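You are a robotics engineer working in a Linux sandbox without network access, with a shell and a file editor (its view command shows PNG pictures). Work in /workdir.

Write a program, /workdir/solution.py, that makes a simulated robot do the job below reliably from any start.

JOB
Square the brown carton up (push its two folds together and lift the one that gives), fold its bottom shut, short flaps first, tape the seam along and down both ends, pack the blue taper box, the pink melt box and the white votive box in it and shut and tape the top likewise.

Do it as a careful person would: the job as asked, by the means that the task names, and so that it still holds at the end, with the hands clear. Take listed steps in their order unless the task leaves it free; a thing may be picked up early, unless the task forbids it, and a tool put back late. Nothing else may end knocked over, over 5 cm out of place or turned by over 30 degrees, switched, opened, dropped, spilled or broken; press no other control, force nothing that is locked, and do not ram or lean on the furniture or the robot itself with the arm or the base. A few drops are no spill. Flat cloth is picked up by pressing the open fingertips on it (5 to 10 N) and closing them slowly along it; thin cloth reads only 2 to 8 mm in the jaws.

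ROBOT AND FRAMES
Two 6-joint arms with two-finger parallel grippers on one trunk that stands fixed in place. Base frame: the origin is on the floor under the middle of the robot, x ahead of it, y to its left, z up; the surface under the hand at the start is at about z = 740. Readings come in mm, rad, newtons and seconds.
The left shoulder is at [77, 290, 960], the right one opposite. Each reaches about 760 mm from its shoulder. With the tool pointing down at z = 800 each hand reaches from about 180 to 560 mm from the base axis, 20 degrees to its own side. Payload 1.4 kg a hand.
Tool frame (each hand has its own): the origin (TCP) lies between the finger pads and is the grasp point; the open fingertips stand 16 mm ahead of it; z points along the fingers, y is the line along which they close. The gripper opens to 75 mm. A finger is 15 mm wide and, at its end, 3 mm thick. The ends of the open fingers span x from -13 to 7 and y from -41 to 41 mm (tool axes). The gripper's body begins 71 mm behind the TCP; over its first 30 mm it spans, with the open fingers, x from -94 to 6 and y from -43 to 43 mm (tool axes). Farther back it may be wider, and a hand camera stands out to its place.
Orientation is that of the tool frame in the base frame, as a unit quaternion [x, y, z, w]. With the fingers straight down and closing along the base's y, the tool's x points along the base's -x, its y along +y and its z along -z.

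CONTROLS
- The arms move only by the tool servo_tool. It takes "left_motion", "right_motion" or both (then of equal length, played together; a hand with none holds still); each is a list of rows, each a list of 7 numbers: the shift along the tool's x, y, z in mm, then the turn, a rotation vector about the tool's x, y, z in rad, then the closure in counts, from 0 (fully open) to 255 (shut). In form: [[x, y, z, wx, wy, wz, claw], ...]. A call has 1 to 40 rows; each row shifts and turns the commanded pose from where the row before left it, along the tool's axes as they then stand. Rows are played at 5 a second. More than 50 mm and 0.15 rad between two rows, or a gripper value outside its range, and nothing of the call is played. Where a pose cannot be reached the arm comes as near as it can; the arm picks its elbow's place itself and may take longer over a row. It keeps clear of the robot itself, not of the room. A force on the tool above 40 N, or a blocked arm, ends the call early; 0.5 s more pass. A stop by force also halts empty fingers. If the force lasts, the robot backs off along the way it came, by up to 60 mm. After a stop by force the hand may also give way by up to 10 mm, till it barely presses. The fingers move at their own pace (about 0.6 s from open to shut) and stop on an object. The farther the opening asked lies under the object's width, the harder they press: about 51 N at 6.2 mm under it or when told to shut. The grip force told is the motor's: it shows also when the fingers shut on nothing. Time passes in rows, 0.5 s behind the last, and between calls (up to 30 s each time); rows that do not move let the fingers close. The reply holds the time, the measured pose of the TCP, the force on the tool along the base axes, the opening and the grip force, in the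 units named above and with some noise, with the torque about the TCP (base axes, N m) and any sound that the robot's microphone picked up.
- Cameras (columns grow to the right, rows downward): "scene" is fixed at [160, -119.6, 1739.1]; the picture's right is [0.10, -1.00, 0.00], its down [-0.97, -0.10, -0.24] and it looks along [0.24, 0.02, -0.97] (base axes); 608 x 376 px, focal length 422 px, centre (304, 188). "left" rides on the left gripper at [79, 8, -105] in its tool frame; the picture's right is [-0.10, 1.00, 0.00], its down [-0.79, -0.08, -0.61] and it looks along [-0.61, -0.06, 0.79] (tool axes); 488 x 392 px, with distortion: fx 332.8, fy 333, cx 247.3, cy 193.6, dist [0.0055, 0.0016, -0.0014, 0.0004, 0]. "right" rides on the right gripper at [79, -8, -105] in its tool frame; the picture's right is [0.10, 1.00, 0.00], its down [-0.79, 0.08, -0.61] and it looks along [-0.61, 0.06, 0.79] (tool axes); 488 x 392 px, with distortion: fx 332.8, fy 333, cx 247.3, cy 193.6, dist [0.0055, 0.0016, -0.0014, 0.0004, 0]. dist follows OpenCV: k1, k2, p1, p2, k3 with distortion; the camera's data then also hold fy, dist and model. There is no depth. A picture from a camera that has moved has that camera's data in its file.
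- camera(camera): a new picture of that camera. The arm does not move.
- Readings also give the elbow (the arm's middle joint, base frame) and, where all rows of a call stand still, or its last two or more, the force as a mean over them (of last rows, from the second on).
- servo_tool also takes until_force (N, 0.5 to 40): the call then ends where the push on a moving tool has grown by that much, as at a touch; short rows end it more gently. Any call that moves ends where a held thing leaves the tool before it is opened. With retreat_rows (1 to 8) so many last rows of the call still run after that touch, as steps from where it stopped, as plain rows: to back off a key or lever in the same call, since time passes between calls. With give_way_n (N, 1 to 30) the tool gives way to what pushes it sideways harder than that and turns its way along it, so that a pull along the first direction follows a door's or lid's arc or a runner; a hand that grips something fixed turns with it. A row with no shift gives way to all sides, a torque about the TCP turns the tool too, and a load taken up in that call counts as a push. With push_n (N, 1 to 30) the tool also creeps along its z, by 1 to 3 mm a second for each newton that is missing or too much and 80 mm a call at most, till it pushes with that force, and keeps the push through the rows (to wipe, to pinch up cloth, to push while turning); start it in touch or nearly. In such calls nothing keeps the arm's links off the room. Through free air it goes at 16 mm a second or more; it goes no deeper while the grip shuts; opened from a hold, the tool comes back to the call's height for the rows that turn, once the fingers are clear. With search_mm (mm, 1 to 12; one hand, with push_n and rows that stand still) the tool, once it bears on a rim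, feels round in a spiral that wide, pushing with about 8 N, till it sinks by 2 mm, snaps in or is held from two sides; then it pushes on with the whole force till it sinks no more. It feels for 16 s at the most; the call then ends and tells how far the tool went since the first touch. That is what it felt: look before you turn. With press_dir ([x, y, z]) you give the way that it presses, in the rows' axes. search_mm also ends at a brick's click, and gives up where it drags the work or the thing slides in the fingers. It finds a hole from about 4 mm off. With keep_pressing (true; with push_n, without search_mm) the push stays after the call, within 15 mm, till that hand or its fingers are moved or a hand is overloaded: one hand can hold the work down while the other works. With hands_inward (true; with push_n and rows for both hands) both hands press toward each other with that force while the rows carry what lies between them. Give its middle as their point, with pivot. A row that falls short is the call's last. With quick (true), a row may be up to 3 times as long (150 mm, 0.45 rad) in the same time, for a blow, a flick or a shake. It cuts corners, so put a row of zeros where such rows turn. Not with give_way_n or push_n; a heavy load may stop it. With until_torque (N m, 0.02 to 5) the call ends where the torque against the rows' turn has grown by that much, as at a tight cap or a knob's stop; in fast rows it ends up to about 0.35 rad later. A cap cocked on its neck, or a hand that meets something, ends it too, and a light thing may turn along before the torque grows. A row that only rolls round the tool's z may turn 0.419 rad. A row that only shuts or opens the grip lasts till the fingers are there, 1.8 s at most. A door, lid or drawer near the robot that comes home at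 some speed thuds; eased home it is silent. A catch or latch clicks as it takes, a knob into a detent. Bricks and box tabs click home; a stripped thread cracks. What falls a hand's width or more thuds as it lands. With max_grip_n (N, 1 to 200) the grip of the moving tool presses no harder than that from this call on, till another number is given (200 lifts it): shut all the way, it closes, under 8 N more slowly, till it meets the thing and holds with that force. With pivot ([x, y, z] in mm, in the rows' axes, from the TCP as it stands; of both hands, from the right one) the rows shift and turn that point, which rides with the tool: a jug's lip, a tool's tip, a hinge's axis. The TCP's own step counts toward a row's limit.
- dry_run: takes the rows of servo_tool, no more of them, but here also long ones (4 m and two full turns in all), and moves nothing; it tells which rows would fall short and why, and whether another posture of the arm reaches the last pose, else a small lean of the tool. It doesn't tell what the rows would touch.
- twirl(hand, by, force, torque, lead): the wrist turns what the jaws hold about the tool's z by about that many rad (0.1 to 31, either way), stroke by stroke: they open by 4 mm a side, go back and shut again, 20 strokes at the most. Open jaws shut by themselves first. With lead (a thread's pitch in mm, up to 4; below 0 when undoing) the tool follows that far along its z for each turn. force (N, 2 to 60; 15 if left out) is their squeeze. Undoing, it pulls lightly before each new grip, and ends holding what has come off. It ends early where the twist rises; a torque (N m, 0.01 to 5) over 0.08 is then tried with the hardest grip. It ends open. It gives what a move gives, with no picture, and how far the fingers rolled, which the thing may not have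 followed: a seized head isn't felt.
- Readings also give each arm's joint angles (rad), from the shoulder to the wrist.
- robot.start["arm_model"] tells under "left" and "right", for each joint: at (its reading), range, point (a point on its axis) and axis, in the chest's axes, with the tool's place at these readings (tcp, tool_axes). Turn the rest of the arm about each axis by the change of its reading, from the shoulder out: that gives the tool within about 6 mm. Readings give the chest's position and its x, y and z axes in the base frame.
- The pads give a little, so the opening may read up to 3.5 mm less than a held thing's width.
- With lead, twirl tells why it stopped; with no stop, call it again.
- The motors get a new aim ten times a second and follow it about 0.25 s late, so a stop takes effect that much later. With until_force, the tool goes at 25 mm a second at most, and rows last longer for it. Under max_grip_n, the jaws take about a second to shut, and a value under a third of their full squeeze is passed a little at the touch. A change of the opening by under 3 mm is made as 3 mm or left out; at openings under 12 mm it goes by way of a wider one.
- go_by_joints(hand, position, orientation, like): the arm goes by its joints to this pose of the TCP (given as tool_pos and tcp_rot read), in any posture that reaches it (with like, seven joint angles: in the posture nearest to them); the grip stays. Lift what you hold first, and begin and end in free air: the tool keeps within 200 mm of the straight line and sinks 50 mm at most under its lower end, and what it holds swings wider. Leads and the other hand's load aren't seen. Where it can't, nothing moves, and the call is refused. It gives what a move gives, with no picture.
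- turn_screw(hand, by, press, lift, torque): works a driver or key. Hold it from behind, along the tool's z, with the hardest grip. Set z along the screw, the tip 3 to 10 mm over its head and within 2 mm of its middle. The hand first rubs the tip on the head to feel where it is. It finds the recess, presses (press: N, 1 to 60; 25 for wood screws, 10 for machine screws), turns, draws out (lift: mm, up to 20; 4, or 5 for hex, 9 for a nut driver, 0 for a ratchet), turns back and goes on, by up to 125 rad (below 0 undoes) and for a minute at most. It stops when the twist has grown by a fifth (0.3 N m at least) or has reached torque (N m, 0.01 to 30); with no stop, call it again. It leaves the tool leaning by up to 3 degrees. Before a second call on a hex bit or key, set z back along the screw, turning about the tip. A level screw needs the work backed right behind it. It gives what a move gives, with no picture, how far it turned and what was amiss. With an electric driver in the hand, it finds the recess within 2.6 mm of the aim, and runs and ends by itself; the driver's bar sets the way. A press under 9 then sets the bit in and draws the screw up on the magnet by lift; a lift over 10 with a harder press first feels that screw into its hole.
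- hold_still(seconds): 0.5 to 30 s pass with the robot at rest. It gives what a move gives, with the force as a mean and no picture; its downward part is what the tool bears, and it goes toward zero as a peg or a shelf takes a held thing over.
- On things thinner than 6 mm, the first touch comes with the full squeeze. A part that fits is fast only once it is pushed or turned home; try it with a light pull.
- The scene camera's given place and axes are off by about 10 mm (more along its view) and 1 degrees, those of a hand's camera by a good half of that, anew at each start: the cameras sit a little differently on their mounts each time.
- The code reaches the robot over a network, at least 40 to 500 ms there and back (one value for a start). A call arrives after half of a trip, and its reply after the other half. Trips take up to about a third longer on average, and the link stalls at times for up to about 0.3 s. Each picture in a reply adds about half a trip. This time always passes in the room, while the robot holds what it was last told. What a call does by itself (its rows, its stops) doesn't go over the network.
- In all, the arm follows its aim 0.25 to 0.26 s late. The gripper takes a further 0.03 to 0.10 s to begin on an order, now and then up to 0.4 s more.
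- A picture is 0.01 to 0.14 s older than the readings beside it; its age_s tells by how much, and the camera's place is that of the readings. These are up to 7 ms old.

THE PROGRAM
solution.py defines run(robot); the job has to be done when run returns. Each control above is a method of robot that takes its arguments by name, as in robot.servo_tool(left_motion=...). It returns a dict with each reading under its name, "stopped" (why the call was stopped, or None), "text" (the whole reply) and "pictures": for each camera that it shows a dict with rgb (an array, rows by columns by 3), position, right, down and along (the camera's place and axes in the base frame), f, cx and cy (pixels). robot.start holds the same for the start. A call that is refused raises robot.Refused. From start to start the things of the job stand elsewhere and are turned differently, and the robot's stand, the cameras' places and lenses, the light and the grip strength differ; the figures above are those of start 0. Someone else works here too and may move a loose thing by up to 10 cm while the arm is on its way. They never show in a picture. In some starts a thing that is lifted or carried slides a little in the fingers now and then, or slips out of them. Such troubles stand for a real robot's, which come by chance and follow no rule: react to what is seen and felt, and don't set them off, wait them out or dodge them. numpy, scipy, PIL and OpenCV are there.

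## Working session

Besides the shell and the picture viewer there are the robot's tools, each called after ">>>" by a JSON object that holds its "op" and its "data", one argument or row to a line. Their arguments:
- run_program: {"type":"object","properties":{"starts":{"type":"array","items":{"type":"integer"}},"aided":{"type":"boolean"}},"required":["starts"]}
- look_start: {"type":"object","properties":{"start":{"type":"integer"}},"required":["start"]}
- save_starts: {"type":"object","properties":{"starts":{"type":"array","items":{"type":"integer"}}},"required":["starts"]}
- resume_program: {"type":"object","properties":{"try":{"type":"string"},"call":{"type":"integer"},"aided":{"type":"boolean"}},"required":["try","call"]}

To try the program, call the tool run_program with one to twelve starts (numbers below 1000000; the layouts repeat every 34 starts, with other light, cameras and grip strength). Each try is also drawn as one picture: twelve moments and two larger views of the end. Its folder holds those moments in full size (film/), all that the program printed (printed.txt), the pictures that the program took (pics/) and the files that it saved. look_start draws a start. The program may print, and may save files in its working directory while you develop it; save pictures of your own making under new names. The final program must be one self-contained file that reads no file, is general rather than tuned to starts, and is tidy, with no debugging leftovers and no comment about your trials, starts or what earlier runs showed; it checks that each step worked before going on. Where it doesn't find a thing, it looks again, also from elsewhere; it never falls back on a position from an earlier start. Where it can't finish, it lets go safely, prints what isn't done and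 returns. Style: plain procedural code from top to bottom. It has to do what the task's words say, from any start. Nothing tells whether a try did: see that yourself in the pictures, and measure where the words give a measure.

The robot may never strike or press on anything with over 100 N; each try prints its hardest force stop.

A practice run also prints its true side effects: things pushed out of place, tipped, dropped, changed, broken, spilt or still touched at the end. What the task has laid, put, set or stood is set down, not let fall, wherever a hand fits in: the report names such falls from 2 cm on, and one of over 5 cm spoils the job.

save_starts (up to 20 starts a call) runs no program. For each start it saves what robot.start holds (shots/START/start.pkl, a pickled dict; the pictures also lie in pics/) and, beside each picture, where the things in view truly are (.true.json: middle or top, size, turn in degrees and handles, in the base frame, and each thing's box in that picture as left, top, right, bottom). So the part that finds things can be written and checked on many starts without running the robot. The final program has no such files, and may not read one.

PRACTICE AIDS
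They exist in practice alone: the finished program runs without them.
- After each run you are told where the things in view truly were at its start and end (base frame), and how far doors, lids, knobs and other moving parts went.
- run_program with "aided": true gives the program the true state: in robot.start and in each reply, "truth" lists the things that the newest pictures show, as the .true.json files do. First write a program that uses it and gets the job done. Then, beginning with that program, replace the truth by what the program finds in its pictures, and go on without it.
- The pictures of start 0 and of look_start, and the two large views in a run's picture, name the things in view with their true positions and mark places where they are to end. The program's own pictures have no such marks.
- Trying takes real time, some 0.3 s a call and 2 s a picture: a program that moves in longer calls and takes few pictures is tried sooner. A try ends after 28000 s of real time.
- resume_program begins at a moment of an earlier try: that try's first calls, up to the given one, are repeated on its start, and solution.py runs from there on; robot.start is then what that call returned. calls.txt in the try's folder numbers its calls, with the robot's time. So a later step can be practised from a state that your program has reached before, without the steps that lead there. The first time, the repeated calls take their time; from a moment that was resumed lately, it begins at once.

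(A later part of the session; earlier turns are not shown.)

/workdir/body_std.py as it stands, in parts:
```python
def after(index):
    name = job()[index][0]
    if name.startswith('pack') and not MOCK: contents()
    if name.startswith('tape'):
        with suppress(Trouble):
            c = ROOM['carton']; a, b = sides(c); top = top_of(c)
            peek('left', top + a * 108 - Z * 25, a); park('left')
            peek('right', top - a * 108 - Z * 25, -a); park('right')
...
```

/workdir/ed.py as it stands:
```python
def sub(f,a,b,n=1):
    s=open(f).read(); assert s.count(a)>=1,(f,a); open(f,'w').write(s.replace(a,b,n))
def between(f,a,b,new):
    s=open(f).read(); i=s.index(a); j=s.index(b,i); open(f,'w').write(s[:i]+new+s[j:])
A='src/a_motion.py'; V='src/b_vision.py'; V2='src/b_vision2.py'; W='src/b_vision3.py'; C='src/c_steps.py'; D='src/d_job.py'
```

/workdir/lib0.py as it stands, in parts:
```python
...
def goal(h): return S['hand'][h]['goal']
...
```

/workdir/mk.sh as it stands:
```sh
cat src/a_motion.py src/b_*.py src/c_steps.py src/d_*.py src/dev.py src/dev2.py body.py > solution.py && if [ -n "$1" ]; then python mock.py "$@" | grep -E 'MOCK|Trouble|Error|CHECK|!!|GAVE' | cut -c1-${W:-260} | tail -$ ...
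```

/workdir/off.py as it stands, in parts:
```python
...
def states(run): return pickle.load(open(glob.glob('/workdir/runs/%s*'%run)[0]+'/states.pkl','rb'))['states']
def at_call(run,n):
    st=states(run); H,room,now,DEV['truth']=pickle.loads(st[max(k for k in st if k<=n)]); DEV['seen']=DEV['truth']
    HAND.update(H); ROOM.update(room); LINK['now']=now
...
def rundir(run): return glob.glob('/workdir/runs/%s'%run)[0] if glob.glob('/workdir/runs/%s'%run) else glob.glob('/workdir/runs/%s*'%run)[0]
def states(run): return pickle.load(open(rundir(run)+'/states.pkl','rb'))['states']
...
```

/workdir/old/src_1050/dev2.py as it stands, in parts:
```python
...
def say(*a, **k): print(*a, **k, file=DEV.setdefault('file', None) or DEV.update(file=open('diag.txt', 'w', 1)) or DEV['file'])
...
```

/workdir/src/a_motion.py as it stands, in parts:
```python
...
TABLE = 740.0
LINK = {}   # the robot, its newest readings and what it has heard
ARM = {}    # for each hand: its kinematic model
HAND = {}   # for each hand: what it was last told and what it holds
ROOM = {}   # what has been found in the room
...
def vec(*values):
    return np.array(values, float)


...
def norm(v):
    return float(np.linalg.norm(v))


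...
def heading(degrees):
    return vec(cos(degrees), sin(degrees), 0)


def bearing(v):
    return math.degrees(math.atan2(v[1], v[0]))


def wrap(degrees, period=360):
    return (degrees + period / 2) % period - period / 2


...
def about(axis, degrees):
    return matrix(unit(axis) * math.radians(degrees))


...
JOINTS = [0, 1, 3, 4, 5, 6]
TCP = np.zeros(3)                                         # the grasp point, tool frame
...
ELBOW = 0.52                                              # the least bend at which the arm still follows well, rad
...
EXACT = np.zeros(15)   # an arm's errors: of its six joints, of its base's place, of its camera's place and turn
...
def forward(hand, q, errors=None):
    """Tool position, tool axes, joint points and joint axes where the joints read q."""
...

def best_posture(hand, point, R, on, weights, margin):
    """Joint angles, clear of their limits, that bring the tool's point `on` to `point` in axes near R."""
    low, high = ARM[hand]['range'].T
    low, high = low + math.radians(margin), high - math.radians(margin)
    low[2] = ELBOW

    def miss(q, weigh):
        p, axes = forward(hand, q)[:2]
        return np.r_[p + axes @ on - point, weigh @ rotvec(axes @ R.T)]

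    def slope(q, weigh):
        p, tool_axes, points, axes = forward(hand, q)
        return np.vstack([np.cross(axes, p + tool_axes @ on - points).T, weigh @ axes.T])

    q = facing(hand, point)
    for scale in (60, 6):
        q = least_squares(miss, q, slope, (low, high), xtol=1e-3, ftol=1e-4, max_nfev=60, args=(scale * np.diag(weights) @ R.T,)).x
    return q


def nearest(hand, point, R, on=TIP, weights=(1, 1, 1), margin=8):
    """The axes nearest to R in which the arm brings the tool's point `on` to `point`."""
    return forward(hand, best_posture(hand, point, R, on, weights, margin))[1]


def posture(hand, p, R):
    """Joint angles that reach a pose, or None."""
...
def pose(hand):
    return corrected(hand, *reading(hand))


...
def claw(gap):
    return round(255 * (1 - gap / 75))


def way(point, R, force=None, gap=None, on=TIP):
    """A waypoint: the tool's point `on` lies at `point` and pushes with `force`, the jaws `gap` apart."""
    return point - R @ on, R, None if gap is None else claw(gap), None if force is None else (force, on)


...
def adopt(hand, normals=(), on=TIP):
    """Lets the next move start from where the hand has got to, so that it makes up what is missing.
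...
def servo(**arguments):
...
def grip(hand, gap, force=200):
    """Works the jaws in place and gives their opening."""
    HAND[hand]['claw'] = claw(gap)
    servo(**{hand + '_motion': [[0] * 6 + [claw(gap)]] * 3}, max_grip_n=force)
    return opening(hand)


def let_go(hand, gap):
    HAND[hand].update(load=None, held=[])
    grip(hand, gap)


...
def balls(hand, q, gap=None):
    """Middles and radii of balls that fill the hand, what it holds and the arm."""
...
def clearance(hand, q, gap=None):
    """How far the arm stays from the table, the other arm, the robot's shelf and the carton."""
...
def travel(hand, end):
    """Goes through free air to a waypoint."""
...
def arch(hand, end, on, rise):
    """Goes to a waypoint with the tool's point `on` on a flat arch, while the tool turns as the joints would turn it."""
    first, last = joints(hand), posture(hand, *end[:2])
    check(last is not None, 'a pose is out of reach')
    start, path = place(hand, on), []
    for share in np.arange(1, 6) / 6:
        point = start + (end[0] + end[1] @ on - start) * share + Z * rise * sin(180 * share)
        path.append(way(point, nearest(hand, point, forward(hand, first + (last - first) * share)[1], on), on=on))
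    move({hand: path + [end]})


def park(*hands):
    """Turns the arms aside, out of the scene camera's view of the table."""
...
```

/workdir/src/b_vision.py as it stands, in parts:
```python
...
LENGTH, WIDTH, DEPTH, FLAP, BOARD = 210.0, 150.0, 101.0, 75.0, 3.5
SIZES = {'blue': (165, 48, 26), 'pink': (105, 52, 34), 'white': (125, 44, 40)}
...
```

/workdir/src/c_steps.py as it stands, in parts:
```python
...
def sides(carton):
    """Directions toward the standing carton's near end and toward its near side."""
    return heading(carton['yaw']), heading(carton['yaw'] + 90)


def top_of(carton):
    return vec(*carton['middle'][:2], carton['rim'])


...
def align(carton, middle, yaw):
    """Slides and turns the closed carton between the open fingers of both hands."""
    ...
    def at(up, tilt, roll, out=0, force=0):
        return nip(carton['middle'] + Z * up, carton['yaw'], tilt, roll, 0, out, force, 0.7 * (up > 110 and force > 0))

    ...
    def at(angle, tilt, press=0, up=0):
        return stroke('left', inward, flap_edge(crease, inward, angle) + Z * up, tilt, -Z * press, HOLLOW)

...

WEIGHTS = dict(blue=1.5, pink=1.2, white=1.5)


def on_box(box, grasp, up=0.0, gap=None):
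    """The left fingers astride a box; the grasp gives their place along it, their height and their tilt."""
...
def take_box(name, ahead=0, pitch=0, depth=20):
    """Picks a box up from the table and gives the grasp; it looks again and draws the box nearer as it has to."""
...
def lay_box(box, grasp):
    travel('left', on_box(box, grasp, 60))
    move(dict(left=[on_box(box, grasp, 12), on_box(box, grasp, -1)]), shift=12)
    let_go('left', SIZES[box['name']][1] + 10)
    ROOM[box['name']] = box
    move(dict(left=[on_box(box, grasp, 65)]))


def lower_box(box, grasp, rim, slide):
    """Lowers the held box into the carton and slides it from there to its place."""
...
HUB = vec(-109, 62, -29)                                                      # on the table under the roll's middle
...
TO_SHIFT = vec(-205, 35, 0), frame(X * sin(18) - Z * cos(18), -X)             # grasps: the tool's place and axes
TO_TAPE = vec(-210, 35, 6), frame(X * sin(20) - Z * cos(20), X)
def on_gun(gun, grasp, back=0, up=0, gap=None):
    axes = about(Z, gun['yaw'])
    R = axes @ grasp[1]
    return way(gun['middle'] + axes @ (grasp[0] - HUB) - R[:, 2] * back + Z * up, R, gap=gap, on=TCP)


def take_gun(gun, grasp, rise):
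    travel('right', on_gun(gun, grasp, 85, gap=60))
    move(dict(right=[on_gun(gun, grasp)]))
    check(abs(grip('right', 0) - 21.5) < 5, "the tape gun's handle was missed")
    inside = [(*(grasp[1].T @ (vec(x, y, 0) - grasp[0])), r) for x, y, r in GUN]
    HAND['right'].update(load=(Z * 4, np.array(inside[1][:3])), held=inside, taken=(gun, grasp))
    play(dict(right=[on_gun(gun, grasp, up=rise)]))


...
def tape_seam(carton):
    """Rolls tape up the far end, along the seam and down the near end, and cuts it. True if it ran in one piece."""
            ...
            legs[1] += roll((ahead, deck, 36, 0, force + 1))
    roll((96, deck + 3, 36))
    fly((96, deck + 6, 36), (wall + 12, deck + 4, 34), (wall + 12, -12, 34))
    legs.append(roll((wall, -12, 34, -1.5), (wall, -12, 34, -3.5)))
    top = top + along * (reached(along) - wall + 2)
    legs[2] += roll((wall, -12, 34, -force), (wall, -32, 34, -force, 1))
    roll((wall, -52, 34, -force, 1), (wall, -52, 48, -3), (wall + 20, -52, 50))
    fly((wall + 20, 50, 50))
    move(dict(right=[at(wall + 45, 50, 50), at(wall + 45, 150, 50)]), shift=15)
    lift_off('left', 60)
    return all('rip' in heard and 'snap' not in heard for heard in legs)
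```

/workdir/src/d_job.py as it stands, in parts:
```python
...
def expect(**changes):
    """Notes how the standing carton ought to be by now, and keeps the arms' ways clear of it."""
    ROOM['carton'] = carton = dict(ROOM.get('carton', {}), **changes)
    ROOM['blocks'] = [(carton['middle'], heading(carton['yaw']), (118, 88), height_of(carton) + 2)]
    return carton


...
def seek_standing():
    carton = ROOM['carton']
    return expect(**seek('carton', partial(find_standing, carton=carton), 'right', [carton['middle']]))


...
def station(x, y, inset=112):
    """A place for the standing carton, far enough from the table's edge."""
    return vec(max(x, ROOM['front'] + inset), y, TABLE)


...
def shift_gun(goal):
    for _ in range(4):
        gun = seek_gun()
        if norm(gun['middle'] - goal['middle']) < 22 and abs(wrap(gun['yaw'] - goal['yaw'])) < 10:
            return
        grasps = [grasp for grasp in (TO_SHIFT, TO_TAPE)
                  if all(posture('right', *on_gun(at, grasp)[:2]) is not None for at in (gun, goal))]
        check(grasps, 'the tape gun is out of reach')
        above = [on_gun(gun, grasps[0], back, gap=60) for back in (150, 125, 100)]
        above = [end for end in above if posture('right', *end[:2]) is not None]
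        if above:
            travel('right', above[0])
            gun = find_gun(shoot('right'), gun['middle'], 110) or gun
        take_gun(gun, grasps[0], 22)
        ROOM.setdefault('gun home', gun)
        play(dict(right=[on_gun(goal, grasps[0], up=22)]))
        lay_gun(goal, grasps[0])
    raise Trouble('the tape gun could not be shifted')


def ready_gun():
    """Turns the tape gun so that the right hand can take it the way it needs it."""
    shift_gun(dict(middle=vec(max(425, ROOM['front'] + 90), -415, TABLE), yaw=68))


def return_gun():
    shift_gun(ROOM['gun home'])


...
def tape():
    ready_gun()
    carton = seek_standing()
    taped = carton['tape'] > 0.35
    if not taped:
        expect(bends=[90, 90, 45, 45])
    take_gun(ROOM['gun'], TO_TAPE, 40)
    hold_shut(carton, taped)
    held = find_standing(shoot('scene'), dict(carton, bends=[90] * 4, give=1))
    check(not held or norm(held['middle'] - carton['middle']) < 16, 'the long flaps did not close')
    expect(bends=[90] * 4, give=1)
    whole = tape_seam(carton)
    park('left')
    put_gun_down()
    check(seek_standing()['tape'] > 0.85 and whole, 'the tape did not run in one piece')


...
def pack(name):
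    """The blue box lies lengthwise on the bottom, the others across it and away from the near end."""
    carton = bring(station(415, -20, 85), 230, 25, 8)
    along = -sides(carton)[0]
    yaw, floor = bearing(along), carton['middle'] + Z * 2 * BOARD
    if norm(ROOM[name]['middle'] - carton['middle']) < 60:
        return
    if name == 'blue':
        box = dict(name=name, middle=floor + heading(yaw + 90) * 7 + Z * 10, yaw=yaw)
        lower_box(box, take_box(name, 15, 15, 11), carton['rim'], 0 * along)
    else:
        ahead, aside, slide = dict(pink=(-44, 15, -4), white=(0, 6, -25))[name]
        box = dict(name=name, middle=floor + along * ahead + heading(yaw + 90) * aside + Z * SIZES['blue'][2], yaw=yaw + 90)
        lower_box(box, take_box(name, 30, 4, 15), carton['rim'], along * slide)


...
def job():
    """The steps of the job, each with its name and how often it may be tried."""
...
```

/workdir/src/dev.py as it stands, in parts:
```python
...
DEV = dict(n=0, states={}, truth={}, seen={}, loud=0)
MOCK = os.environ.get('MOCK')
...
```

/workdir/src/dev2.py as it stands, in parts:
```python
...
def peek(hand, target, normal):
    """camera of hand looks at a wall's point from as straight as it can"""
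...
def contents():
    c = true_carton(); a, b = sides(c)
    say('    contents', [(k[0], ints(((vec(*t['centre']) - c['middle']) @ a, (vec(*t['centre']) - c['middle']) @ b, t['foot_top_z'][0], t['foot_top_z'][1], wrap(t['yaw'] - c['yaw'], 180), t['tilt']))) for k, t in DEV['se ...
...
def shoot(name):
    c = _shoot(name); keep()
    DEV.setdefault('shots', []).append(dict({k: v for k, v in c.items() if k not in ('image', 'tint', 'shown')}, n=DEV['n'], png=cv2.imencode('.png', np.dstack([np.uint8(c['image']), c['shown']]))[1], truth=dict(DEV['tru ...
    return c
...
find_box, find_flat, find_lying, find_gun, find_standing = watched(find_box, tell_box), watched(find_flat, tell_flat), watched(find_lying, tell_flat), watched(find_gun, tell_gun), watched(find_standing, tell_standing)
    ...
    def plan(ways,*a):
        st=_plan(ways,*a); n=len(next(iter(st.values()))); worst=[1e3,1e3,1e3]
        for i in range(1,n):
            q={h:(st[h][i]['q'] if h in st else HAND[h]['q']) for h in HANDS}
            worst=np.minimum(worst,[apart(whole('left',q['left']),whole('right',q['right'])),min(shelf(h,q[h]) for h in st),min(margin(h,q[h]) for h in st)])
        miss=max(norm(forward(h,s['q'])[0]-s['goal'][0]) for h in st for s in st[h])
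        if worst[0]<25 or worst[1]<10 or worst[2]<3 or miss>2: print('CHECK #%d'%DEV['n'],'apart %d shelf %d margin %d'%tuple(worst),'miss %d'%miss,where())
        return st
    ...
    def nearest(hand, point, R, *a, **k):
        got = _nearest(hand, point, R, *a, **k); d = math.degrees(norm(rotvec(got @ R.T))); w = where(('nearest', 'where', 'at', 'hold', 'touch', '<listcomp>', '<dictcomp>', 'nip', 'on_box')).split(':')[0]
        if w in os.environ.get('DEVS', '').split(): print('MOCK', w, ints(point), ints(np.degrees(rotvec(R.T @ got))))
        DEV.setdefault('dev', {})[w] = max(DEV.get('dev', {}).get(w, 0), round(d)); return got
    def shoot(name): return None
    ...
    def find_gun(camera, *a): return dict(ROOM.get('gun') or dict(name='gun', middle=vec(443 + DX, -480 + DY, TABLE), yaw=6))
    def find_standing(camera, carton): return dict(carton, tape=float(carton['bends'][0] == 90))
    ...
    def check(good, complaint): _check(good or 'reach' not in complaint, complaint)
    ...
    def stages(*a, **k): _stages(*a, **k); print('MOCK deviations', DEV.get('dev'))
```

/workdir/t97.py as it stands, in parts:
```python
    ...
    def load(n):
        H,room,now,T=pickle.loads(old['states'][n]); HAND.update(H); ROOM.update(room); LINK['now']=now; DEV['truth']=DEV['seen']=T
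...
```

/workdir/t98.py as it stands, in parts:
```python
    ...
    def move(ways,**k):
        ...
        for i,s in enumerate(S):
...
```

View /workdir/view/m.png

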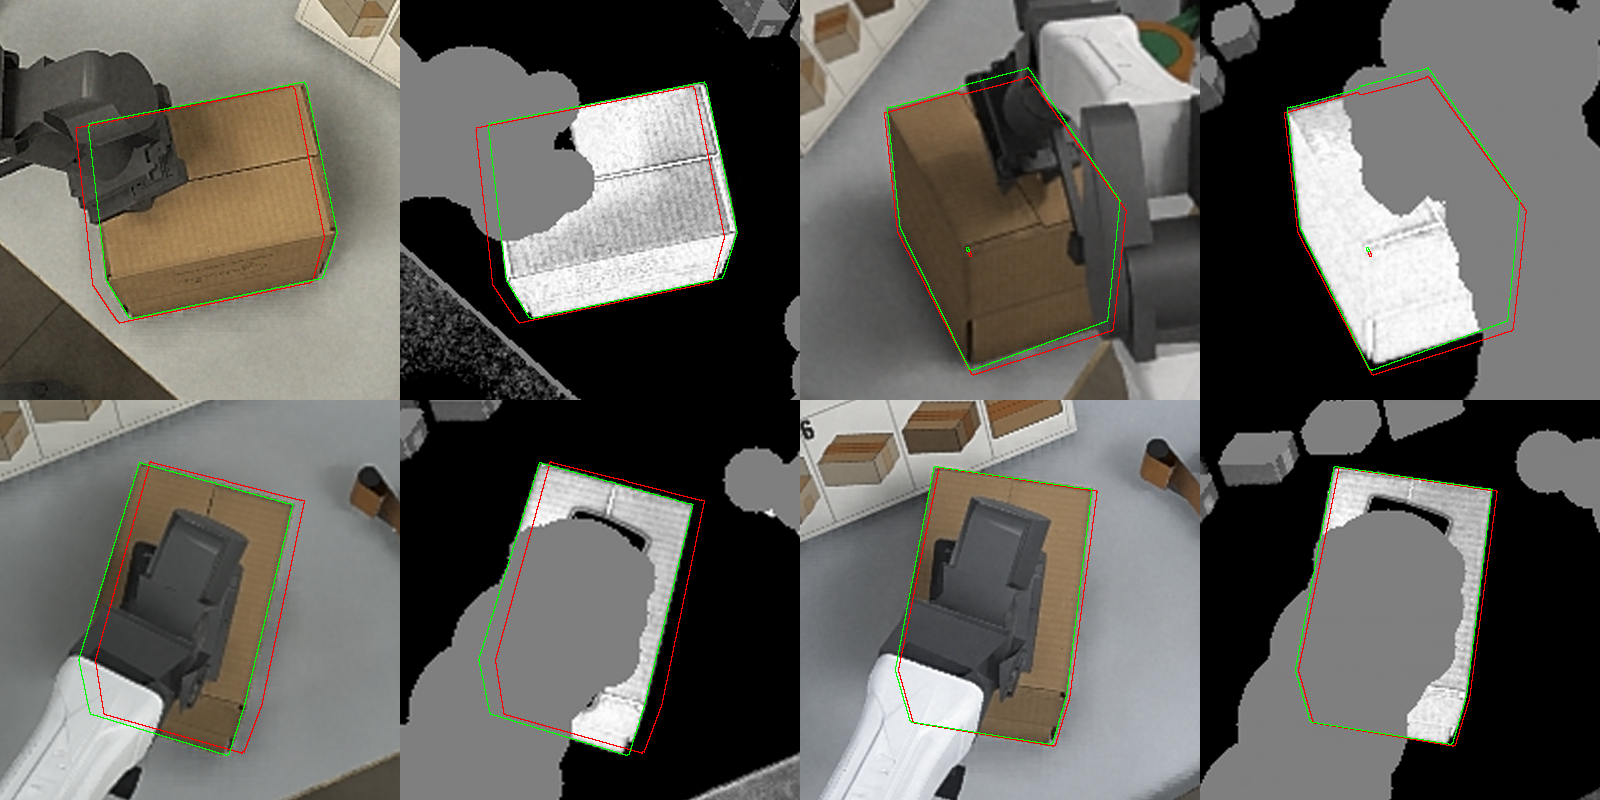

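```bash
cd /workdir && B=1 python3 t83.py 099_start125 left 431 466 | cut -c1-200; cat t83.py | head -20
```

```text
-- 099_start125
431 mark:1841 tip (-20,-11,109) e (-2,-2,1) w57 carton (4,2,-180) t 90 flaps (0,0,1,-1) F (2,7,2) z (-22,10,-97) b(-3,2,-70,2) p(-253,-390,-70,41) w(-140,-301,-64,40)
432 park::510 tip (-252,-664,182) e (-2,-1,0) w57 carton (4,2,-180) t 90 flaps (0,0,1,-1) F (-3,-2,2) z (-27,-22,-94) b(-3,2,-70,2) p(-253,-390,-70,41) w(-140,-301,-64,40)
433 shoot:517 tip (-252,-664,182) e (-2,-1,0) w57 carton (4,2,-180) t 90 flaps (0,0,1,-1) F (-3,-2,2) z (-27,-22,-94) b(-3,2,-70,2) p(-253,-390,-70,41) w(-140,-301,-64,40)
434 take_1308 tip (-208,-353,12) e (-1,1,2) w74 carton (4,2,-180) t 90 flaps (0,0,1,-1) F (-1,-1,2) z (1,2,-100) b(-3,2,-70,2) p(-253,-390,-70,41) w(-140,-301,-64,40)
435 shoot:517 tip (-208,-353,12) e (-1,1,2) w74 carton (4,2,-180) t 90 flaps (0,0,1,-1) F (-1,-1,2) z (1,2,-100) b(-3,2,-70,2) p(-253,-390,-70,41) w(-140,-301,-64,40)
436 take_1315 tip (-229,-374,-42) e (1,-3,-2) w74 carton (4,2,-180) t 90 flaps (0,0,1,-1) F (0,1,2) z (6,5,-100) b(-3,2,-70,2) p(-253,-390,-70,41) w(-140,-301,-64,40)
437 shoot:517 tip (-229,-374,-42) e (1,-3,-2) w74 carton (4,2,-180) t 90 flaps (0,0,1,-1) F (0,1,2) z (6,5,-100) b(-3,2,-70,2) p(-253,-390,-70,41) w(-140,-301,-64,40)
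438 take_1320 tip (-231,-373,-84) e (-2,-1,0) w74 carton (4,2,-180) t 90 flaps (0,0,1,-1) F (-1,-2,2) z (5,4,-100) b(-3,2,-70,2) p(-253,-390,-70,41) w(-140,-301,-64,40)
440 take_1327 tip (-233,-373,-12) e (-2,0,3) w51 carton (4,2,-180) t 90 flaps (0,0,1,-1) F (-1,1,-4) z (5,4,-100) b(-3,2,-70,2) p(-256,-388,4,41) w(-140,-301,-64,40)
441 lower1346 tip (35,-51,105) e (-1,-7,-8) w51 carton (4,2,-180) t 90 flaps (0,0,1,-1) F (1,2,1) z (-1,11,-99) b(-3,2,-70,2) p(37,-26,134,-89) w(-140,-301,-64,40)
442 lower1348 tip (34,-48,92) e (-2,-4,31) w50 carton (4,2,-180) t 90 flaps (0,0,0,-1) F (0,-7,8) z (1,5,-100) b(-3,2,-68,2) p(36,-25,110,-89) w(-140,-301,-62,40)
444 lift_:398 tip (34,-47,203) e (0,2,1) w50 carton (4,2,-180) t 90 flaps (0,0,-2,-1) F (0,-1,-4) z (5,38,-93) b(-3,2,-68,2) p(37,-24,236,-88) w(-140,-301,-62,40)
445 lay_b1335 tip (-231,-373,-26) e (0,-1,-2) w50 carton (4,2,-180) t 90 flaps (0,0,-2,-1) F (0,0,1) z (6,4,-100) b(-3,2,-68,2) p(-252,-387,-4,41) w(-140,-301,-62,40)
446 lay_b1336 tip (-225,-370,-78) e (7,3,7) w50 carton (4,2,-180) t 90 flaps (0,0,-2,-1) F (0,0,6) z (9,6,-99) b(-3,2,-68,2) p(-247,-386,-60,42) w(-140,-301,-62,40)
448 lay_b1339 tip (-233,-372,-17) e (-2,0,2) w61 carton (4,2,-180) t 90 flaps (0,0,-2,-1) F (0,0,-3) z (4,5,-100) b(-3,2,-68,2) p(-247,-386,-68,42) w(-140,-301,-62,40)
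449 park::510 tip (-251,-663,187) e (-1,0,3) w61 carton (4,2,-180) t 90 flaps (0,0,-2,-1) F (-1,1,-3) z (-27,-23,-93) b(-3,2,-68,2) p(-247,-386,-68,42) w(-140,-301,-62,40)
450 shoot:517 tip (-251,-663,187) e (-1,0,3) w61 carton (4,2,-180) t 90 flaps (0,0,-2,-1) F (-1,1,-3) z (-27,-23,-93) b(-3,2,-68,2) p(-247,-386,-68,42) w(-140,-301,-62,40)
451 take_1308 tip (-205,-352,9) e (2,0,-2) w74 carton (6,3,-180) t 90 flaps (0,0,-2,-1) F (1,-1,2) z (1,1,-100) b(-3,2,-68,2) p(-247,-386,-68,42) w(-140,-301,-62,40)
452 shoot:517 tip (-205,-352,9) e (2,0,-2) w74 carton (6,3,-180) t 90 flaps (0,0,-2,-1) F (1,-1,2) z (1,1,-100) b(-3,2,-68,2) p(-247,-386,-68,42) w(-140,-301,-62,40)
453 take_1315 tip (-222,-365,-37) e (1,1,1) w74 carton (6,3,-180) t 90 flaps (0,0,-2,-1) F (0,1,1) z (6,5,-100) b(-3,2,-68,2) p(-247,-386,-68,42) w(-140,-301,-62,40)
454 shoot:517 tip (-222,-365,-37) e (1,1,1) w74 carton (6,3,-180) t 90 flaps (0,0,-2,-1) F (0,1,1) z (6,5,-100) b(-3,2,-68,2) p(-247,-386,-68,42) w(-140,-301,-62,40)
455 take_1320 tip (-224,-368,-83) e (-1,-2,1) w74 carton (6,3,-180) t 90 flaps (0,0,-2,-1) F (0,1,2) z (5,4,-100) b(-3,2,-68,2) p(-247,-386,-68,42) w(-140,-301,-62,40)
457 take_1327 tip (-225,-367,-12) e (0,0,2) w50 carton (6,3,-180) t 90 flaps (0,0,-2,-1) F (0,0,-3) z (5,4,-100) b(-3,2,-68,2) p(-249,-385,4,43) w(-140,-301,-62,40)
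458 lower1346 tip (36,-51,111) e (2,-5,-3) w50 carton (6,3,-180) t 90 flaps (0,0,-2,-1) F (0,0,0) z (0,12,-99) b(-3,2,-68,2) p(38,-23,142,-89) w(-140,-301,-62,40)
459 lower1348 tip (33,-49,61) e (-1,-3,-1) w50 carton (6,3,-180) t 90 flaps (0,0,-2,-1) F (1,-10,-2) z (0,0,-100) b(-3,2,-68,2) p(35,-20,82,-89) w(-140,-301,-62,40)
460 lower1348 tip (34,-47,5) e (0,-1,-4) w50 carton (6,3,-180) t 90 flaps (0,0,-2,-1) F (0,-8,-3) z (0,-7,-100) b(-3,2,-68,2) p(35,-19,20,-89) w(-140,-301,-62,40)
461 lower1348 tip (35,-47,-46) e (1,-1,-2) w50 carton (6,3,-180) t 90 flaps (0,0,-2,-1) F (0,1,1) z (0,-6,-100) b(-3,2,-68,2) p(35,-17,-30,-89) w(-140,-301,-62,40)
462 lower1352 tip (38,-47,-47) e (-1,-1,-2) w50 carton (6,3,-180) t 90 flaps (0,0,-2,-1) F (-1,-8,-1) z (0,-7,-100) b(-3,2,-68,2) p(35,-16,-32,-88) w(-140,-301,-62,40)
463 lower1353 tip (38,-44,-49) e (0,2,3) w50 carton (6,3,-180) t 90 flaps (0,0,-2,-1) F (0,3,3) z (0,-6,-100) b(-3,2,-68,2) p(36,-15,-32,-88) w(-140,-301,-62,40)
465 lower1355 tip (37,-42,114) e (-1,4,0) w61 carton (6,3,-180) t 90 flaps (0,0,-1,-1) F (-1,5,1) z (0,15,-99) b(-3,2,-68,2) p(36,-15,-34,-88) w(-140,-301,-62,40)
466 mark:1841 tip (38,-42,114) e (-1,4,0) w61 carton (6,3,-180) t 90 flaps (0,0,-1,-1) F (-1,5,1) z (0,15,-99) b(-3,2,-68,2) p(36,-15,-34,-88) w(-140,-301,-62,40)
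exec(open('off.py').read())
import sys
run=sys.argv[1]; hand=sys.argv[2]; a0,b0=map(int,sys.argv[3:5])
old=pickle.load(open(rundir(run)+'/states.pkl','rb')); w=old.get('where') or {}
print('--',run)
for n,s in sorted(old['states'].items()):
    if not a0<=n<=b0: continue
    at_call(run,n); ARM.update(old['arm']); c=ROOM['carton']; a,b=sides(c); B=np.array([a,b,Z]); t=true_carton(); o=place(hand)-top_of(t); up=t['rim']<900
    g=HAND[hand]['goal']; e=place(hand)-g[0]-g[1]@TIP
    box=' '.join(k[0]+ints((*(B@(vec(*v['centre'])-t['middle']))[:2],v['foot_top_z'][1]-t['rim'],wrap(v['yaw']-t['yaw'],180))) for k,v in sorted(DEV['truth'].items()) if k.endswith(' box')) if os.environ.get('B') else ''
    print(n,w.get(n,'')[:5]+w.get(n,'')[-4:],'tip',ints(B@o),'e',ints(B@e),'w%d'%opening(hand),'carton',ints((*(B@(t['middle']-c['middle']))[:2],t['yaw']-c['yaw'])),'t',DEV['truth']['brown carton']['tilt'],'flaps',ints([ang('%s %s flap'%(k,'top' if up else 'bottom')) or 0 for k in('left','right','front','back')]),'F',ints(B@LINK['now'][hand+'_ft_force']),'z',ints(100*B@pose(hand)[1][:,2]),box)
```

```bash
cd /workdir && cat > t101.py <<'E'
exec(open('off.py').read())
old=pickle.load(open(rundir('099_start109')+'/states.pkl','rb')); ARM.update(old['arm'])
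for mid in ((425,-415),(440,-415),(400,-440),(545,-430),(600,-390),(450,-490),(600,-590)):
    for name,g in (('shift',TO_SHIFT),('tape ',TO_TAPE)):
        line=''
        for yaw in range(-60,181,10):
            gun=dict(middle=vec(*mid,TABLE),yaw=yaw)
            ok=[posture('right',*on_gun(gun,g,b)[:2]) is not None for b in (0,50,85)]
            line+=' %3s'%('.' if not ok[0] else 85 if ok[2] else 50 if ok[1] else 0)
        print(mid,name,line)
print(' '*17,''.join(' %3d'%y for y in range(-60,181,10)))
E
python3 t101.py
```

```text
(425, -415) shift   85  85  85  85  85  85  85  85  85  85  85  85  85  85  85   0   .   .   .   .   .   .   .   .   .
(425, -415) tape    85   .   .   .   .   .   .   .   .  85  85  85  85  85   0   .   .   .   .   .   .   .   .   .   .
(440, -415) shift   85  85  85  85  85  85  85  85  85  85  85  85  85  85  85  50   .   .   .   .   .   .   .   .   .
(440, -415) tape    85   .   .   .   .   .   .   .   .  85  85  85  85  85   0   .   .   .   .   .   .   .   .   .   .
(400, -440) shift   85  85  85  85  85  85  85  85  85  85  85  85  85  85  85   .   .   .   .   .   .   .   .   .   .
(400, -440) tape    85   .   .   .   .   .   .   .  85  85  85  85  85  85   0   .   .   .   .   .   .   .   .   .   .
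(545, -430) shift   85  85  85  85  85  85  85  85  85  85  85  85   0   .   .   .   .   .   .   .   .   .   .   .   .
(545, -430) tape    85   .   .   .   .   .   .   .   .   .  85  85   .   .   .   .   .   .   .   .   .   .   .   .   .
(600, -390) shift   85  85  85  85  85  85  85  85  85  85  85   .   .   .   .   .   .   .   .   .   .   .   .   .   .
(600, -390) tape    85   .   .   .   .   .   .   .   .   .  85  85   .   .   .   .   .   .   .   .   .   .   .   .   .
(450, -490) shift   85  85  85  85  85  85  85  85  85  85  85  85  85  50   0   .   .   .   .   .   .   .   .   .   .
(450, -490) tape     .   .   .   .   .   .   .   .  85  85  85  85  50   .   .   .   .   .   .   .   .   .   .   .   .
(600, -590) shift   85  85  85  85  85  85   .   .   .   .   .   .   .   .   .   .   .   .   .   .   .   .   .   .   .
(600, -590) tape     .   .   .   .   .   .   .   .   .   .   .   .   .   .   .   .   .   .   .   .   .   .   .   .   .
                   -60 -50 -40 -30 -20 -10   0  10  20  30  40  50  60  70  80  90 100 110 120 130 140 150 160 170 180
```

```bash
cd /workdir && cat > e6.py <<'E'
exec(open('ed.py').read())
sub(A,"def best_posture(hand, point, R, on, weights, margin):","def best_posture(hand, point, R, on, weights, margin, bend=ELBOW):")
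sub(A,"    low[2] = ELBOW\n","    low[2] = bend\n")
sub(A,"weights=(1, 1, 1), margin=8):","weights=(1, 1, 1), margin=8, bend=ELBOW):")
sub(A,"best_posture(hand, point, R, on, weights, margin))[1]","best_posture(hand, point, R, on, weights, margin, bend))[1]")
sub(A,"""        path.append(way(point, nearest(hand, point, forward(hand, first + (last - first) * share)[1], on), on=on))
""","""        R = forward(hand, first + (last - first) * share)[1]
        path.append(way(point, nearest(hand, point, R, on, bend=min(first[2], last[2], 0.85)), on=on))
""")
sub(A,"""    servo(**{hand + '_motion': [[0] * 6 + [claw(gap)]] * 3}, max_grip_n=force)
""","""    with suppress(Trouble):
        servo(**{hand + '_motion': [[0] * 6 + [claw(gap)]] * 3}, max_grip_n=force)
""")
sub(C,"""    axes = about(Z, gun['yaw'])
    R = axes @ grasp[1]
    return way(gun['middle'] + axes @ (grasp[0] - HUB) - R[:, 2] * back + Z * up, R, gap=gap, on=TCP)
""","""    \"\"\"The right hand in a grasp on the gun; drawn back from it, the hand turns as far as the arm needs it to.\"\"\"
    axes = about(Z, gun['yaw'])
    R = axes @ grasp[1]
    point = gun['middle'] + axes @ (grasp[0] - HUB) - R[:, 2] * back + Z * up
    return way(point, nearest('right', point, R, TCP, margin=4) if back else R, gap=gap, on=TCP)
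""")
sub(C,"""    travel('right', on_gun(gun, grasp, 85, gap=60))
    move(dict(right=[on_gun(gun, grasp)]))
""","""    travel('right', on_gun(gun, grasp, 85, gap=70))
    for back in (45, 0):
        move(dict(right=[on_gun(gun, grasp, back)]))
    check(norm(pose('right')[0] - on_gun(gun, grasp)[0]) < 15, 'the fingers landed on the tape gun')
""")
sub(D,"""        above = [on_gun(gun, grasps[0], back, gap=60) for back in (150, 125, 100)]
        above = [end for end in above if posture('right', *end[:2]) is not None]
        if above:
            travel('right', above[0])
            gun = find_gun(shoot('right'), gun['middle'], 110) or gun
""","""        travel('right', on_gun(gun, grasps[0], 140, gap=70))
        gun = find_gun(shoot('right'), gun['middle'], 110) or gun
""")
sub(D,"abs(wrap(gun['yaw'] - goal['yaw'])) < 10:","abs(wrap(gun['yaw'] - goal['yaw'])) < 8:")
sub(D,"-415, TABLE), yaw=68))","-415, TABLE), yaw=61))")
sub(C,"""    move(dict(right=[at(wall + 45, 50, 50), at(wall + 45, 150, 50)]), shift=15)
""","""    with suppress(Trouble):
        move(dict(right=[at(wall + 45, 50, 50), at(wall + 45, 150, 50)]), shift=15)
""")
sub(C,"""    let_go('left', SIZES[box['name']][1] + 10)
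    move(dict(left=[on_box(box, grasp, up) for""","""    let_go('left', SIZES[box['name']][1] + 10)
    ROOM[box['name']] = box
    move(dict(left=[on_box(box, grasp, up) for""")
sub(D,"""        ahead, aside, slide = dict(pink=(-44, 15, -4), white=(0, 6, -25))[name]
        box = dict(name=name, middle=floor + along * ahead + heading(yaw + 90) * aside + Z * SIZES['blue'][2], yaw=yaw + 90)
        lower_box(box, take_box(name, 30, 4, 15), carton['rim'], along * slide)
""","""        entry, end = (about(Z, yaw) @ (*spot, SIZES['blue'][2]) for spot in ACROSS[name])
        lower_box(dict(name=name, middle=floor + end, yaw=yaw + 90), take_box(name, 30, 4, 15), carton['rim'], end - entry)
""")
sub(D,"""    along = -sides(carton)[0]
    yaw, floor = bearing(along), carton['middle'] + Z * 2 * BOARD
""","""    yaw, floor = bearing(-sides(carton)[0]), carton['middle'] + Z * 2 * BOARD
""")
sub(D,"carton['rim'], 0 * along)","carton['rim'], np.zeros(3))")
sub(C,"WEIGHTS = dict(blue=1.5, pink=1.2, white=1.5)\n","""WEIGHTS = dict(blue=1.5, pink=1.2, white=1.5)
ACROSS = dict(pink=((-40, 3), (-44, 15)), white=((25, 0), (0, 6)))   # where the upper boxes enter the carton, and where they end
""")
sub(D,"""    ready_gun()
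    carton = seek_standing()
    taped = carton['tape'] > 0.35
""","""    ready_gun()
    carton, middle = seek_standing(), station(445, -100)
    if carton['rim'] > TABLE + DEPTH + FLAP / 2 and norm(carton['middle'] - middle) > 38:
        align(carton, middle, 143)
        expect(middle=middle, yaw=143)
        carton = seek_standing()
    taped = carton['tape'] > 0.35
""")
sub(D,"""    held = find_standing(shoot('scene'), dict(carton, bends=[90] * 4, give=1))
    check(not held or norm(held['middle'] - carton['middle']) < 16, 'the long flaps did not close')
    expect(bends=[90] * 4, give=1)
    whole = tape_seam(carton)
""","""    held = find_standing(shoot('scene'), dict(carton, bends=[90] * 4, give=1)) or carton
    check(norm(held['middle'] - carton['middle']) < 16, 'the long flaps did not close')
    whole = tape_seam(expect(middle=held['middle'], bends=[90] * 4, give=1))
""")
E
python3 e6.py && grep -n "def \|sub\b" src/dev.py src/dev2.py | head -60; cat body_std.py; cat mm.sh; sed -n '/^def stages/,$p' src/dev2.py src/dev.py | head -70
```

```text
src/dev.py:8:def say(*a, **k): print(*a, **k, file=DEV.setdefault('file', None) or DEV.update(file=open('diag.txt', 'w', 1)) or DEV['file'])
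src/dev.py:9:def ints(v): return '(' + ','.join('%d' % round(a) for a in v) + ')'
src/dev.py:10:def where(skip=('play', 'move', 'press_on', 'travel', 'plan', 'where', 'call', 'servo', 'check', 'nearest', 'g', 'at', 'roll', 'fly', 'wedge')):
src/dev.py:12:def notes(r):
src/dev.py:14:def _truth(r):
src/dev.py:17:def keep():
src/dev.py:19:def dump():
src/dev.py:22:def call(control, **kw):
src/dev.py:27:def play(ways, *a, **kw):
src/dev.py:37:def state(tag=''):
src/dev.py:44:def sig(r): return [round(r['time_s'], 1)] + [round(v) for v in [*r['left_tool_pos'], *r['right_tool_pos']]]
src/dev.py:45:def mark(index, name):
src/dev.py:47:def resume(robot):
src/dev.py:56:def stages(robot, first=None, last=99, skip=(), after=None, most=99):
src/dev.py:62:        def logged():
src/dev.py:73:def begin(robot, run=None, n=0):
src/dev.py:83:def run(robot):
src/dev.py:87:def snap(*names):
src/dev.py:90:def ang(n): return DEV['truth'].get('brown carton ' + n, {}).get('now')
src/dev.py:91:def true_shear(): return ang('left wall') if 'brown carton left wall' in DEV['seen'] else ang('right wall') if 'brown carton right wall' in DEV['seen'] else 180 - (ang('back wall') or 178)
src/dev.py:92:def true_carton():
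src/dev.py:99:def true_gun():
src/dev.py:102:def true_flat():
src/dev.py:105:def true_box(name):
src/dev2.py:1:def whole(h,q,gap=None):
src/dev2.py:4:def apart(A,B): return (np.linalg.norm(A[0][:,None]-B[0][None],axis=2)-A[1][:,None]-B[1][None]).min()
src/dev2.py:5:def margin(h,q):
src/dev2.py:7:def shelf(h,q):
src/dev2.py:10:def peek(hand, target, normal):
src/dev2.py:22:def contents():
src/dev2.py:26:def shoot(name):
src/dev2.py:31:def locate(*a, **k):
src/dev2.py:33:def watched(find, tell):
src/dev2.py:34:    def g(camera, *a, **k):
src/dev2.py:41:def off(b, t, period=180): return [*(b['middle'] - t['middle'])[:2], wrap(b['yaw'] - t['yaw'], period)]
src/dev2.py:42:def tell_box(b, at, name, *a, **k):
src/dev2.py:44:def tell_flat(b, at, *a, **k):
src/dev2.py:46:def tell_gun(b, at, *a, **k):
src/dev2.py:48:def tell_standing(b, at, *a, **k):
src/dev2.py:55:    def leads(hand, q, push): return np.zeros(6), np.full(6, 1e-4)
src/dev2.py:57:    def plan(ways,*a):
src/dev2.py:66:    def nearest(hand, point, R, *a, **k):
src/dev2.py:70:    def shoot(name): return None
src/dev2.py:71:    def make_room(): shove_contents(bring(station(420, -85), 125, 60, 16))
src/dev2.py:73:    def call(*a, **k):
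src/dev2.py:75:    def get_bearings(): park()
src/dev2.py:76:    def find_flat(camera): return dict(true_flat(), open=2) if 'brown carton' in DEV['truth'] else dict(middle=vec(400 + DX, -200 + DY, TABLE), yaw=-100, open=2)
src/dev2.py:77:    def find_lying(camera, flat): return dict(flat)
src/dev2.py:78:    def find_box(camera, name, *a): return dict(ROOM.get(name) or true_box(name))
src/dev2.py:80:    def find_gun(camera, *a): return dict(ROOM.get('gun') or dict(name='gun', middle=vec(443 + DX, -480 + DY, TABLE), yaw=6))
src/dev2.py:81:    def find_standing(camera, carton): return dict(carton, tape=float(carton['bends'][0] == 90))
src/dev2.py:82:    def other_brown(*a): return 0
src/dev2.py:83:    def measure_table(*a):
src/dev2.py:86:    def check(good, complaint): _check(good or 'reach' not in complaint, complaint)
src/dev2.py:88:    def grip(hand, gap, force=200):
src/dev2.py:90:    def opening(hand): return 30
src/dev2.py:92:    def hook_box(box):
src/dev2.py:95:    def square_up(flat): _square(flat); ROOM['flat'] = dict(flat, open=80)
src/dev2.py:97:    def stages(*a, **k): _stages(*a, **k); print('MOCK deviations', DEV.get('dev'))
def after(index):
    name = job()[index][0]
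    if name.startswith('pack') and not MOCK: contents()
    if name.startswith('tape'):
        with suppress(Trouble):
            c = ROOM['carton']; a, b = sides(c); top = top_of(c)
            peek('left', top + a * 108 - Z * 25, a); park('left')
            peek('right', top - a * 108 - Z * 25, -a); park('right')
def body(robot):
    DEV['gun'] = 0; DEV['boxes'] = 0
    stages(robot, after=after)
sh mk.sh; for s in "$@"; do (python mock.py $s | grep -E 'MOCK|Trouble|Error|CHECK|!!|GAVE' | grep -vE "apart 2[0-4] .*tape_seam|margin [-]?[0-3] miss 0" | cut -c1-330 | uniq -f2 > /tmp/m$s.txt) & done; wait; for s in "$@"; do echo "-- $s"; cat /tmp/m$s.txt; done
def stages(robot, first=None, last=99, skip=(), after=None, most=99):
    at = resume(robot); at = at if first is None else first; done = True; troubles = []
    for index, (name, tries, step, *remedy) in enumerate(job()):
        if index < at or index in skip: continue
        if index > last: break
        if index > at or not index: mark(index, name)
        def logged():
            try: step()
            except (Trouble, robot.Refused) as e:
                tb = [f for f in traceback.extract_tb(e.__traceback__) if f.name not in ('logged', 'play', 'move', 'press_on', 'servo', 'check', 'plan', 'advance', 'g')]
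                say('!! #%d %s: %s' % (DEV['n'], name, str(e)[:70]), ' '.join('%s:%d' % (f.name, f.lineno) for f in tb[-3:])); state(); troubles.append(index); raise
        trouble = attempt(min(tries, most), logged, *remedy); dump()
        if trouble:
            mark(index, 'GAVE UP'); print('GAVE UP at', index, name, trouble, troubles); return
        if after: after(index)
    else: index += 1
    mark(index, 'end'); print('got to', index, 'troubles in', troubles)
def begin(robot, run=None, n=0):
    LINK.update(robot=robot, now=robot.start, heard=''); DEV['n'] = n
    if run:
        old = pickle.load(open(glob.glob('/workdir/runs/%s*' % run)[0] + '/states.pkl', 'rb'))
        ARM.update(old['arm']); DEV['states'] = {k: v for k, v in old['states'].items() if k <= n}
        if n not in DEV['states']: print('WARNING: state of call', max(DEV['states']))
        hand, room, now, DEV['truth'] = pickle.loads(DEV['states'][max(DEV['states'])]); HAND.update({h: dict(dict(anchored=True), **v) for h, v in hand.items()}); ROOM.update(room)
        if 'left_tool_pos' not in robot.start: LINK['now'] = now
    else: load_arms(robot.start)
    _truth(robot.start)
def run(robot):
    try: body(robot)
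    except Exception: print(" <- ".join("%s:%d" % (f.name, f.lineno) for f in traceback.extract_tb(sys.exc_info()[2])[::-1]), repr(sys.exc_info()[1]))
    dump()
def snap(*names):
    for n in names: call('camera', camera=n)
    keep()
def ang(n): return DEV['truth'].get('brown carton ' + n, {}).get('now')
def true_shear(): return ang('left wall') if 'brown carton left wall' in DEV['seen'] else ang('right wall') if 'brown carton right wall' in DEV['seen'] else 180 - (ang('back wall') or 178)
def true_carton():
    t = DEV['truth']['brown carton']; e = heading(t['yaw']); phi = true_shear(); r = vec(*t['centre'])
    up = r[2] < 830
    d = about(Z, -phi if up else phi) @ e; k = np.cross(Z, e) * (-1 if up else 1)
    c = r + d * 75 + k * 1.75
    yaw = 135 + wrap(t['yaw'] - 135, 180)
    return dict(middle=level(c), yaw=yaw, shear=wrap(bearing(d) - yaw - 90, 180), rim=r[2] + 50.5)
def true_gun():
    t = DEV['truth']['green tape gun']
    return dict(middle=level(vec(*t['centre']) + about(Z, t['yaw']) @ vec(32, 10, 0)), yaw=t['yaw'])
def true_flat():
    t = DEV['truth']['brown carton']
    return dict(middle=level(vec(*t['centre']) + heading(t['yaw']) * 75), yaw=t['yaw'], open=true_shear())
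def true_box(name):
    t = [v for k, v in DEV['truth'].items() if k.startswith(name) and k.endswith('box')][0]
    c = level(t['centre']); az = bearing(c - shoulder('left'))
    return dict(name=name, middle=c, yaw=az + 180 + wrap(t['yaw'] - az, 180))
```

```bash
cd /workdir && cat > body.py <<'E'
def after(index):
    name = job()[index][0]
    if name.startswith('pack') and not MOCK: contents()
    if index == 13 and DEV['drift']:
        with suppress(Trouble):
            c = seek_standing(); m = station(445, -100) + vec(36, 46, 0); say('!! DRIFT TEST'); align(c, m, 143); expect(middle=m, yaw=143)
    if name.startswith('tape'):
        with suppress(Trouble):
            c = ROOM['carton']; a, b = sides(c); top = top_of(c)
            peek('left', top + a * 108 - Z * 25, a); park('left')
            peek('right', top - a * 108 - Z * 25, -a); park('right')
def body(robot):
    DEV['gun'] = 0; DEV['boxes'] = 0; DEV['drift'] = MOCK or int(robot.start['left_tool_pos'][0] * 10) % 3 == 0
    stages(robot, after=after)
E
time sh mm.sh 12 4; sed -n 60,72p src/dev2.py
```

```text
-- 12
!! DRIFT TEST
MOCK deviations {'within_reach': 68, 'take_box': 7, 'lay_box': 0, 'hook_box': 49, 'drag_flat': 27, 'pin_lower_layer': 0, 'lift_off': 12, 'stroke': 24, 'crease_flap': 21, 'carry': 10, 'align': 38, 'on_gun': 0, 'arch': 13, 'steady': 0, 'turn_over': 0, 'lower_box': 16, 'shove_contents': 10}
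MOCK END, time 1502
-- 4
!! DRIFT TEST
MOCK deviations {'within_reach': 51, 'take_box': 10, 'lay_box': 0, 'hook_box': 42, 'drag_flat': 9, 'pin_lower_layer': 7, 'lift_off': 12, 'stroke': 24, 'crease_flap': 21, 'carry': 10, 'align': 38, 'on_gun': 0, 'arch': 13, 'steady': 0, 'turn_over': 0, 'lower_box': 16, 'shove_contents': 10}
MOCK END, time 1466
            q={h:(st[h][i]['q'] if h in st else HAND[h]['q']) for h in HANDS}
            worst=np.minimum(worst,[apart(whole('left',q['left']),whole('right',q['right'])),min(shelf(h,q[h]) for h in st),min(margin(h,q[h]) for h in st)])
        miss=max(norm(forward(h,s['q'])[0]-s['goal'][0]) for h in st for s in st[h])
        if worst[0]<25 or worst[1]<10 or worst[2]<3 or miss>2: print('CHECK #%d'%DEV['n'],'apart %d shelf %d margin %d'%tuple(worst),'miss %d'%miss,where())
        return st
    _nearest = nearest
    def nearest(hand, point, R, *a, **k):
        got = _nearest(hand, point, R, *a, **k); d = math.degrees(norm(rotvec(got @ R.T))); w = where(('nearest', 'where', 'at', 'hold', 'touch', '<listcomp>', '<dictcomp>', 'nip', 'on_box')).split(':')[0]
        if w in os.environ.get('DEVS', '').split(): print('MOCK', w, ints(point), ints(np.degrees(rotvec(R.T @ got))))
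        DEV.setdefault('dev', {})[w] = max(DEV.get('dev', {}).get(w, 0), round(d)); return got
    def shoot(name): return None
    def make_room(): shove_contents(bring(station(420, -85), 125, 60, 16))
    _roll = call
real	0m50.821s
user	1m36.624s
sys	0m0.281s
```

```bash
cd /workdir && cat > t98.py <<'E'
exec(open('off.py').read())
for run,n in (('099_start109',321),('099_start121',590),('099_start111',310)):
  old=pickle.load(open(rundir(run)+'/states.pkl','rb')); ARM.update(old['arm'])
  for yaw in (68,55):
    at_call(run,n); carton=ROOM['carton']; gun=dict(HAND['right']['taken'][0],yaw=yaw)
    e=on_gun(gun,TO_TAPE,up=40); q=posture('right',*e[:2]); now=list(LINK['now']['right_joint angles'])
    for j,v in zip(JOINTS,q): now[j]=v
    p,R=forward('right',q,EXACT)[:2]
    LINK['now']=dict(LINK['now'],**{'right_joint angles':now,'right_tool_pos':p,'right_tcp_rot':Rotation.from_matrix(R).as_quat()}); HAND['right']['told']=q
    def move(ways,**k):
        adopt('right'); S=plan(ways,30,0.11,False,True)['right']
        print(run,yaw,len(S),'J3',[int(np.degrees(s['q'][2])) for s in S[::3]],'J4max',int(max(np.degrees(s['q'][3]) for s in S)),'clear',[int(clearance('right',s['q'])) for s in S[::3]],'xmax',int(max((balls('right',s['q'])[0][:,0]+balls('right',s['q'])[1]).max() for s in S)))
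        raise KeyError
    try: tape_seam(carton)
    except KeyError: pass
E
python3 t98.py; sh mk.sh
```

```text
099_start109 68 34 J3 [73, 60, 49, 49, 49, 49, 50, 50, 50, 50, 56, 61] J4max 71 clear [9, 22, 36, 49, 44, 40, 38, 35, 34, 32, 30, 29] xmax 697
099_start109 55 35 J3 [91, 82, 63, 59, 48, 50, 48, 51, 48, 51, 53, 60] J4max 62 clear [9, 17, 26, 38, 55, 55, 56, 45, 47, 37, 34, 29] xmax 697
099_start121 68 35 J3 [76, 63, 51, 50, 49, 49, 50, 50, 50, 50, 60, 82] J4max 63 clear [8, 15, 22, 30, 44, 45, 42, 38, 37, 33, 33, 29] xmax 711
099_start121 55 36 J3 [93, 85, 69, 59, 49, 50, 48, 50, 48, 51, 60, 76] J4max 52 clear [9, 12, 14, 25, 37, 49, 60, 49, 49, 39, 36, 32] xmax 713
099_start111 68 34 J3 [71, 59, 49, 49, 49, 49, 50, 50, 50, 50, 55, 60] J4max 67 clear [8, 22, 36, 49, 48, 43, 40, 37, 36, 33, 30, 28] xmax 717
099_start111 55 34 J3 [89, 74, 59, 55, 49, 49, 50, 50, 50, 50, 55, 60] J4max 59 clear [9, 20, 32, 44, 63, 57, 53, 46, 43, 37, 33, 28] xmax 717
```

```bash
cd /workdir
mkdir -p old/src_100 && cp src/*.py old/src_100/
```

```text
(no output)
```

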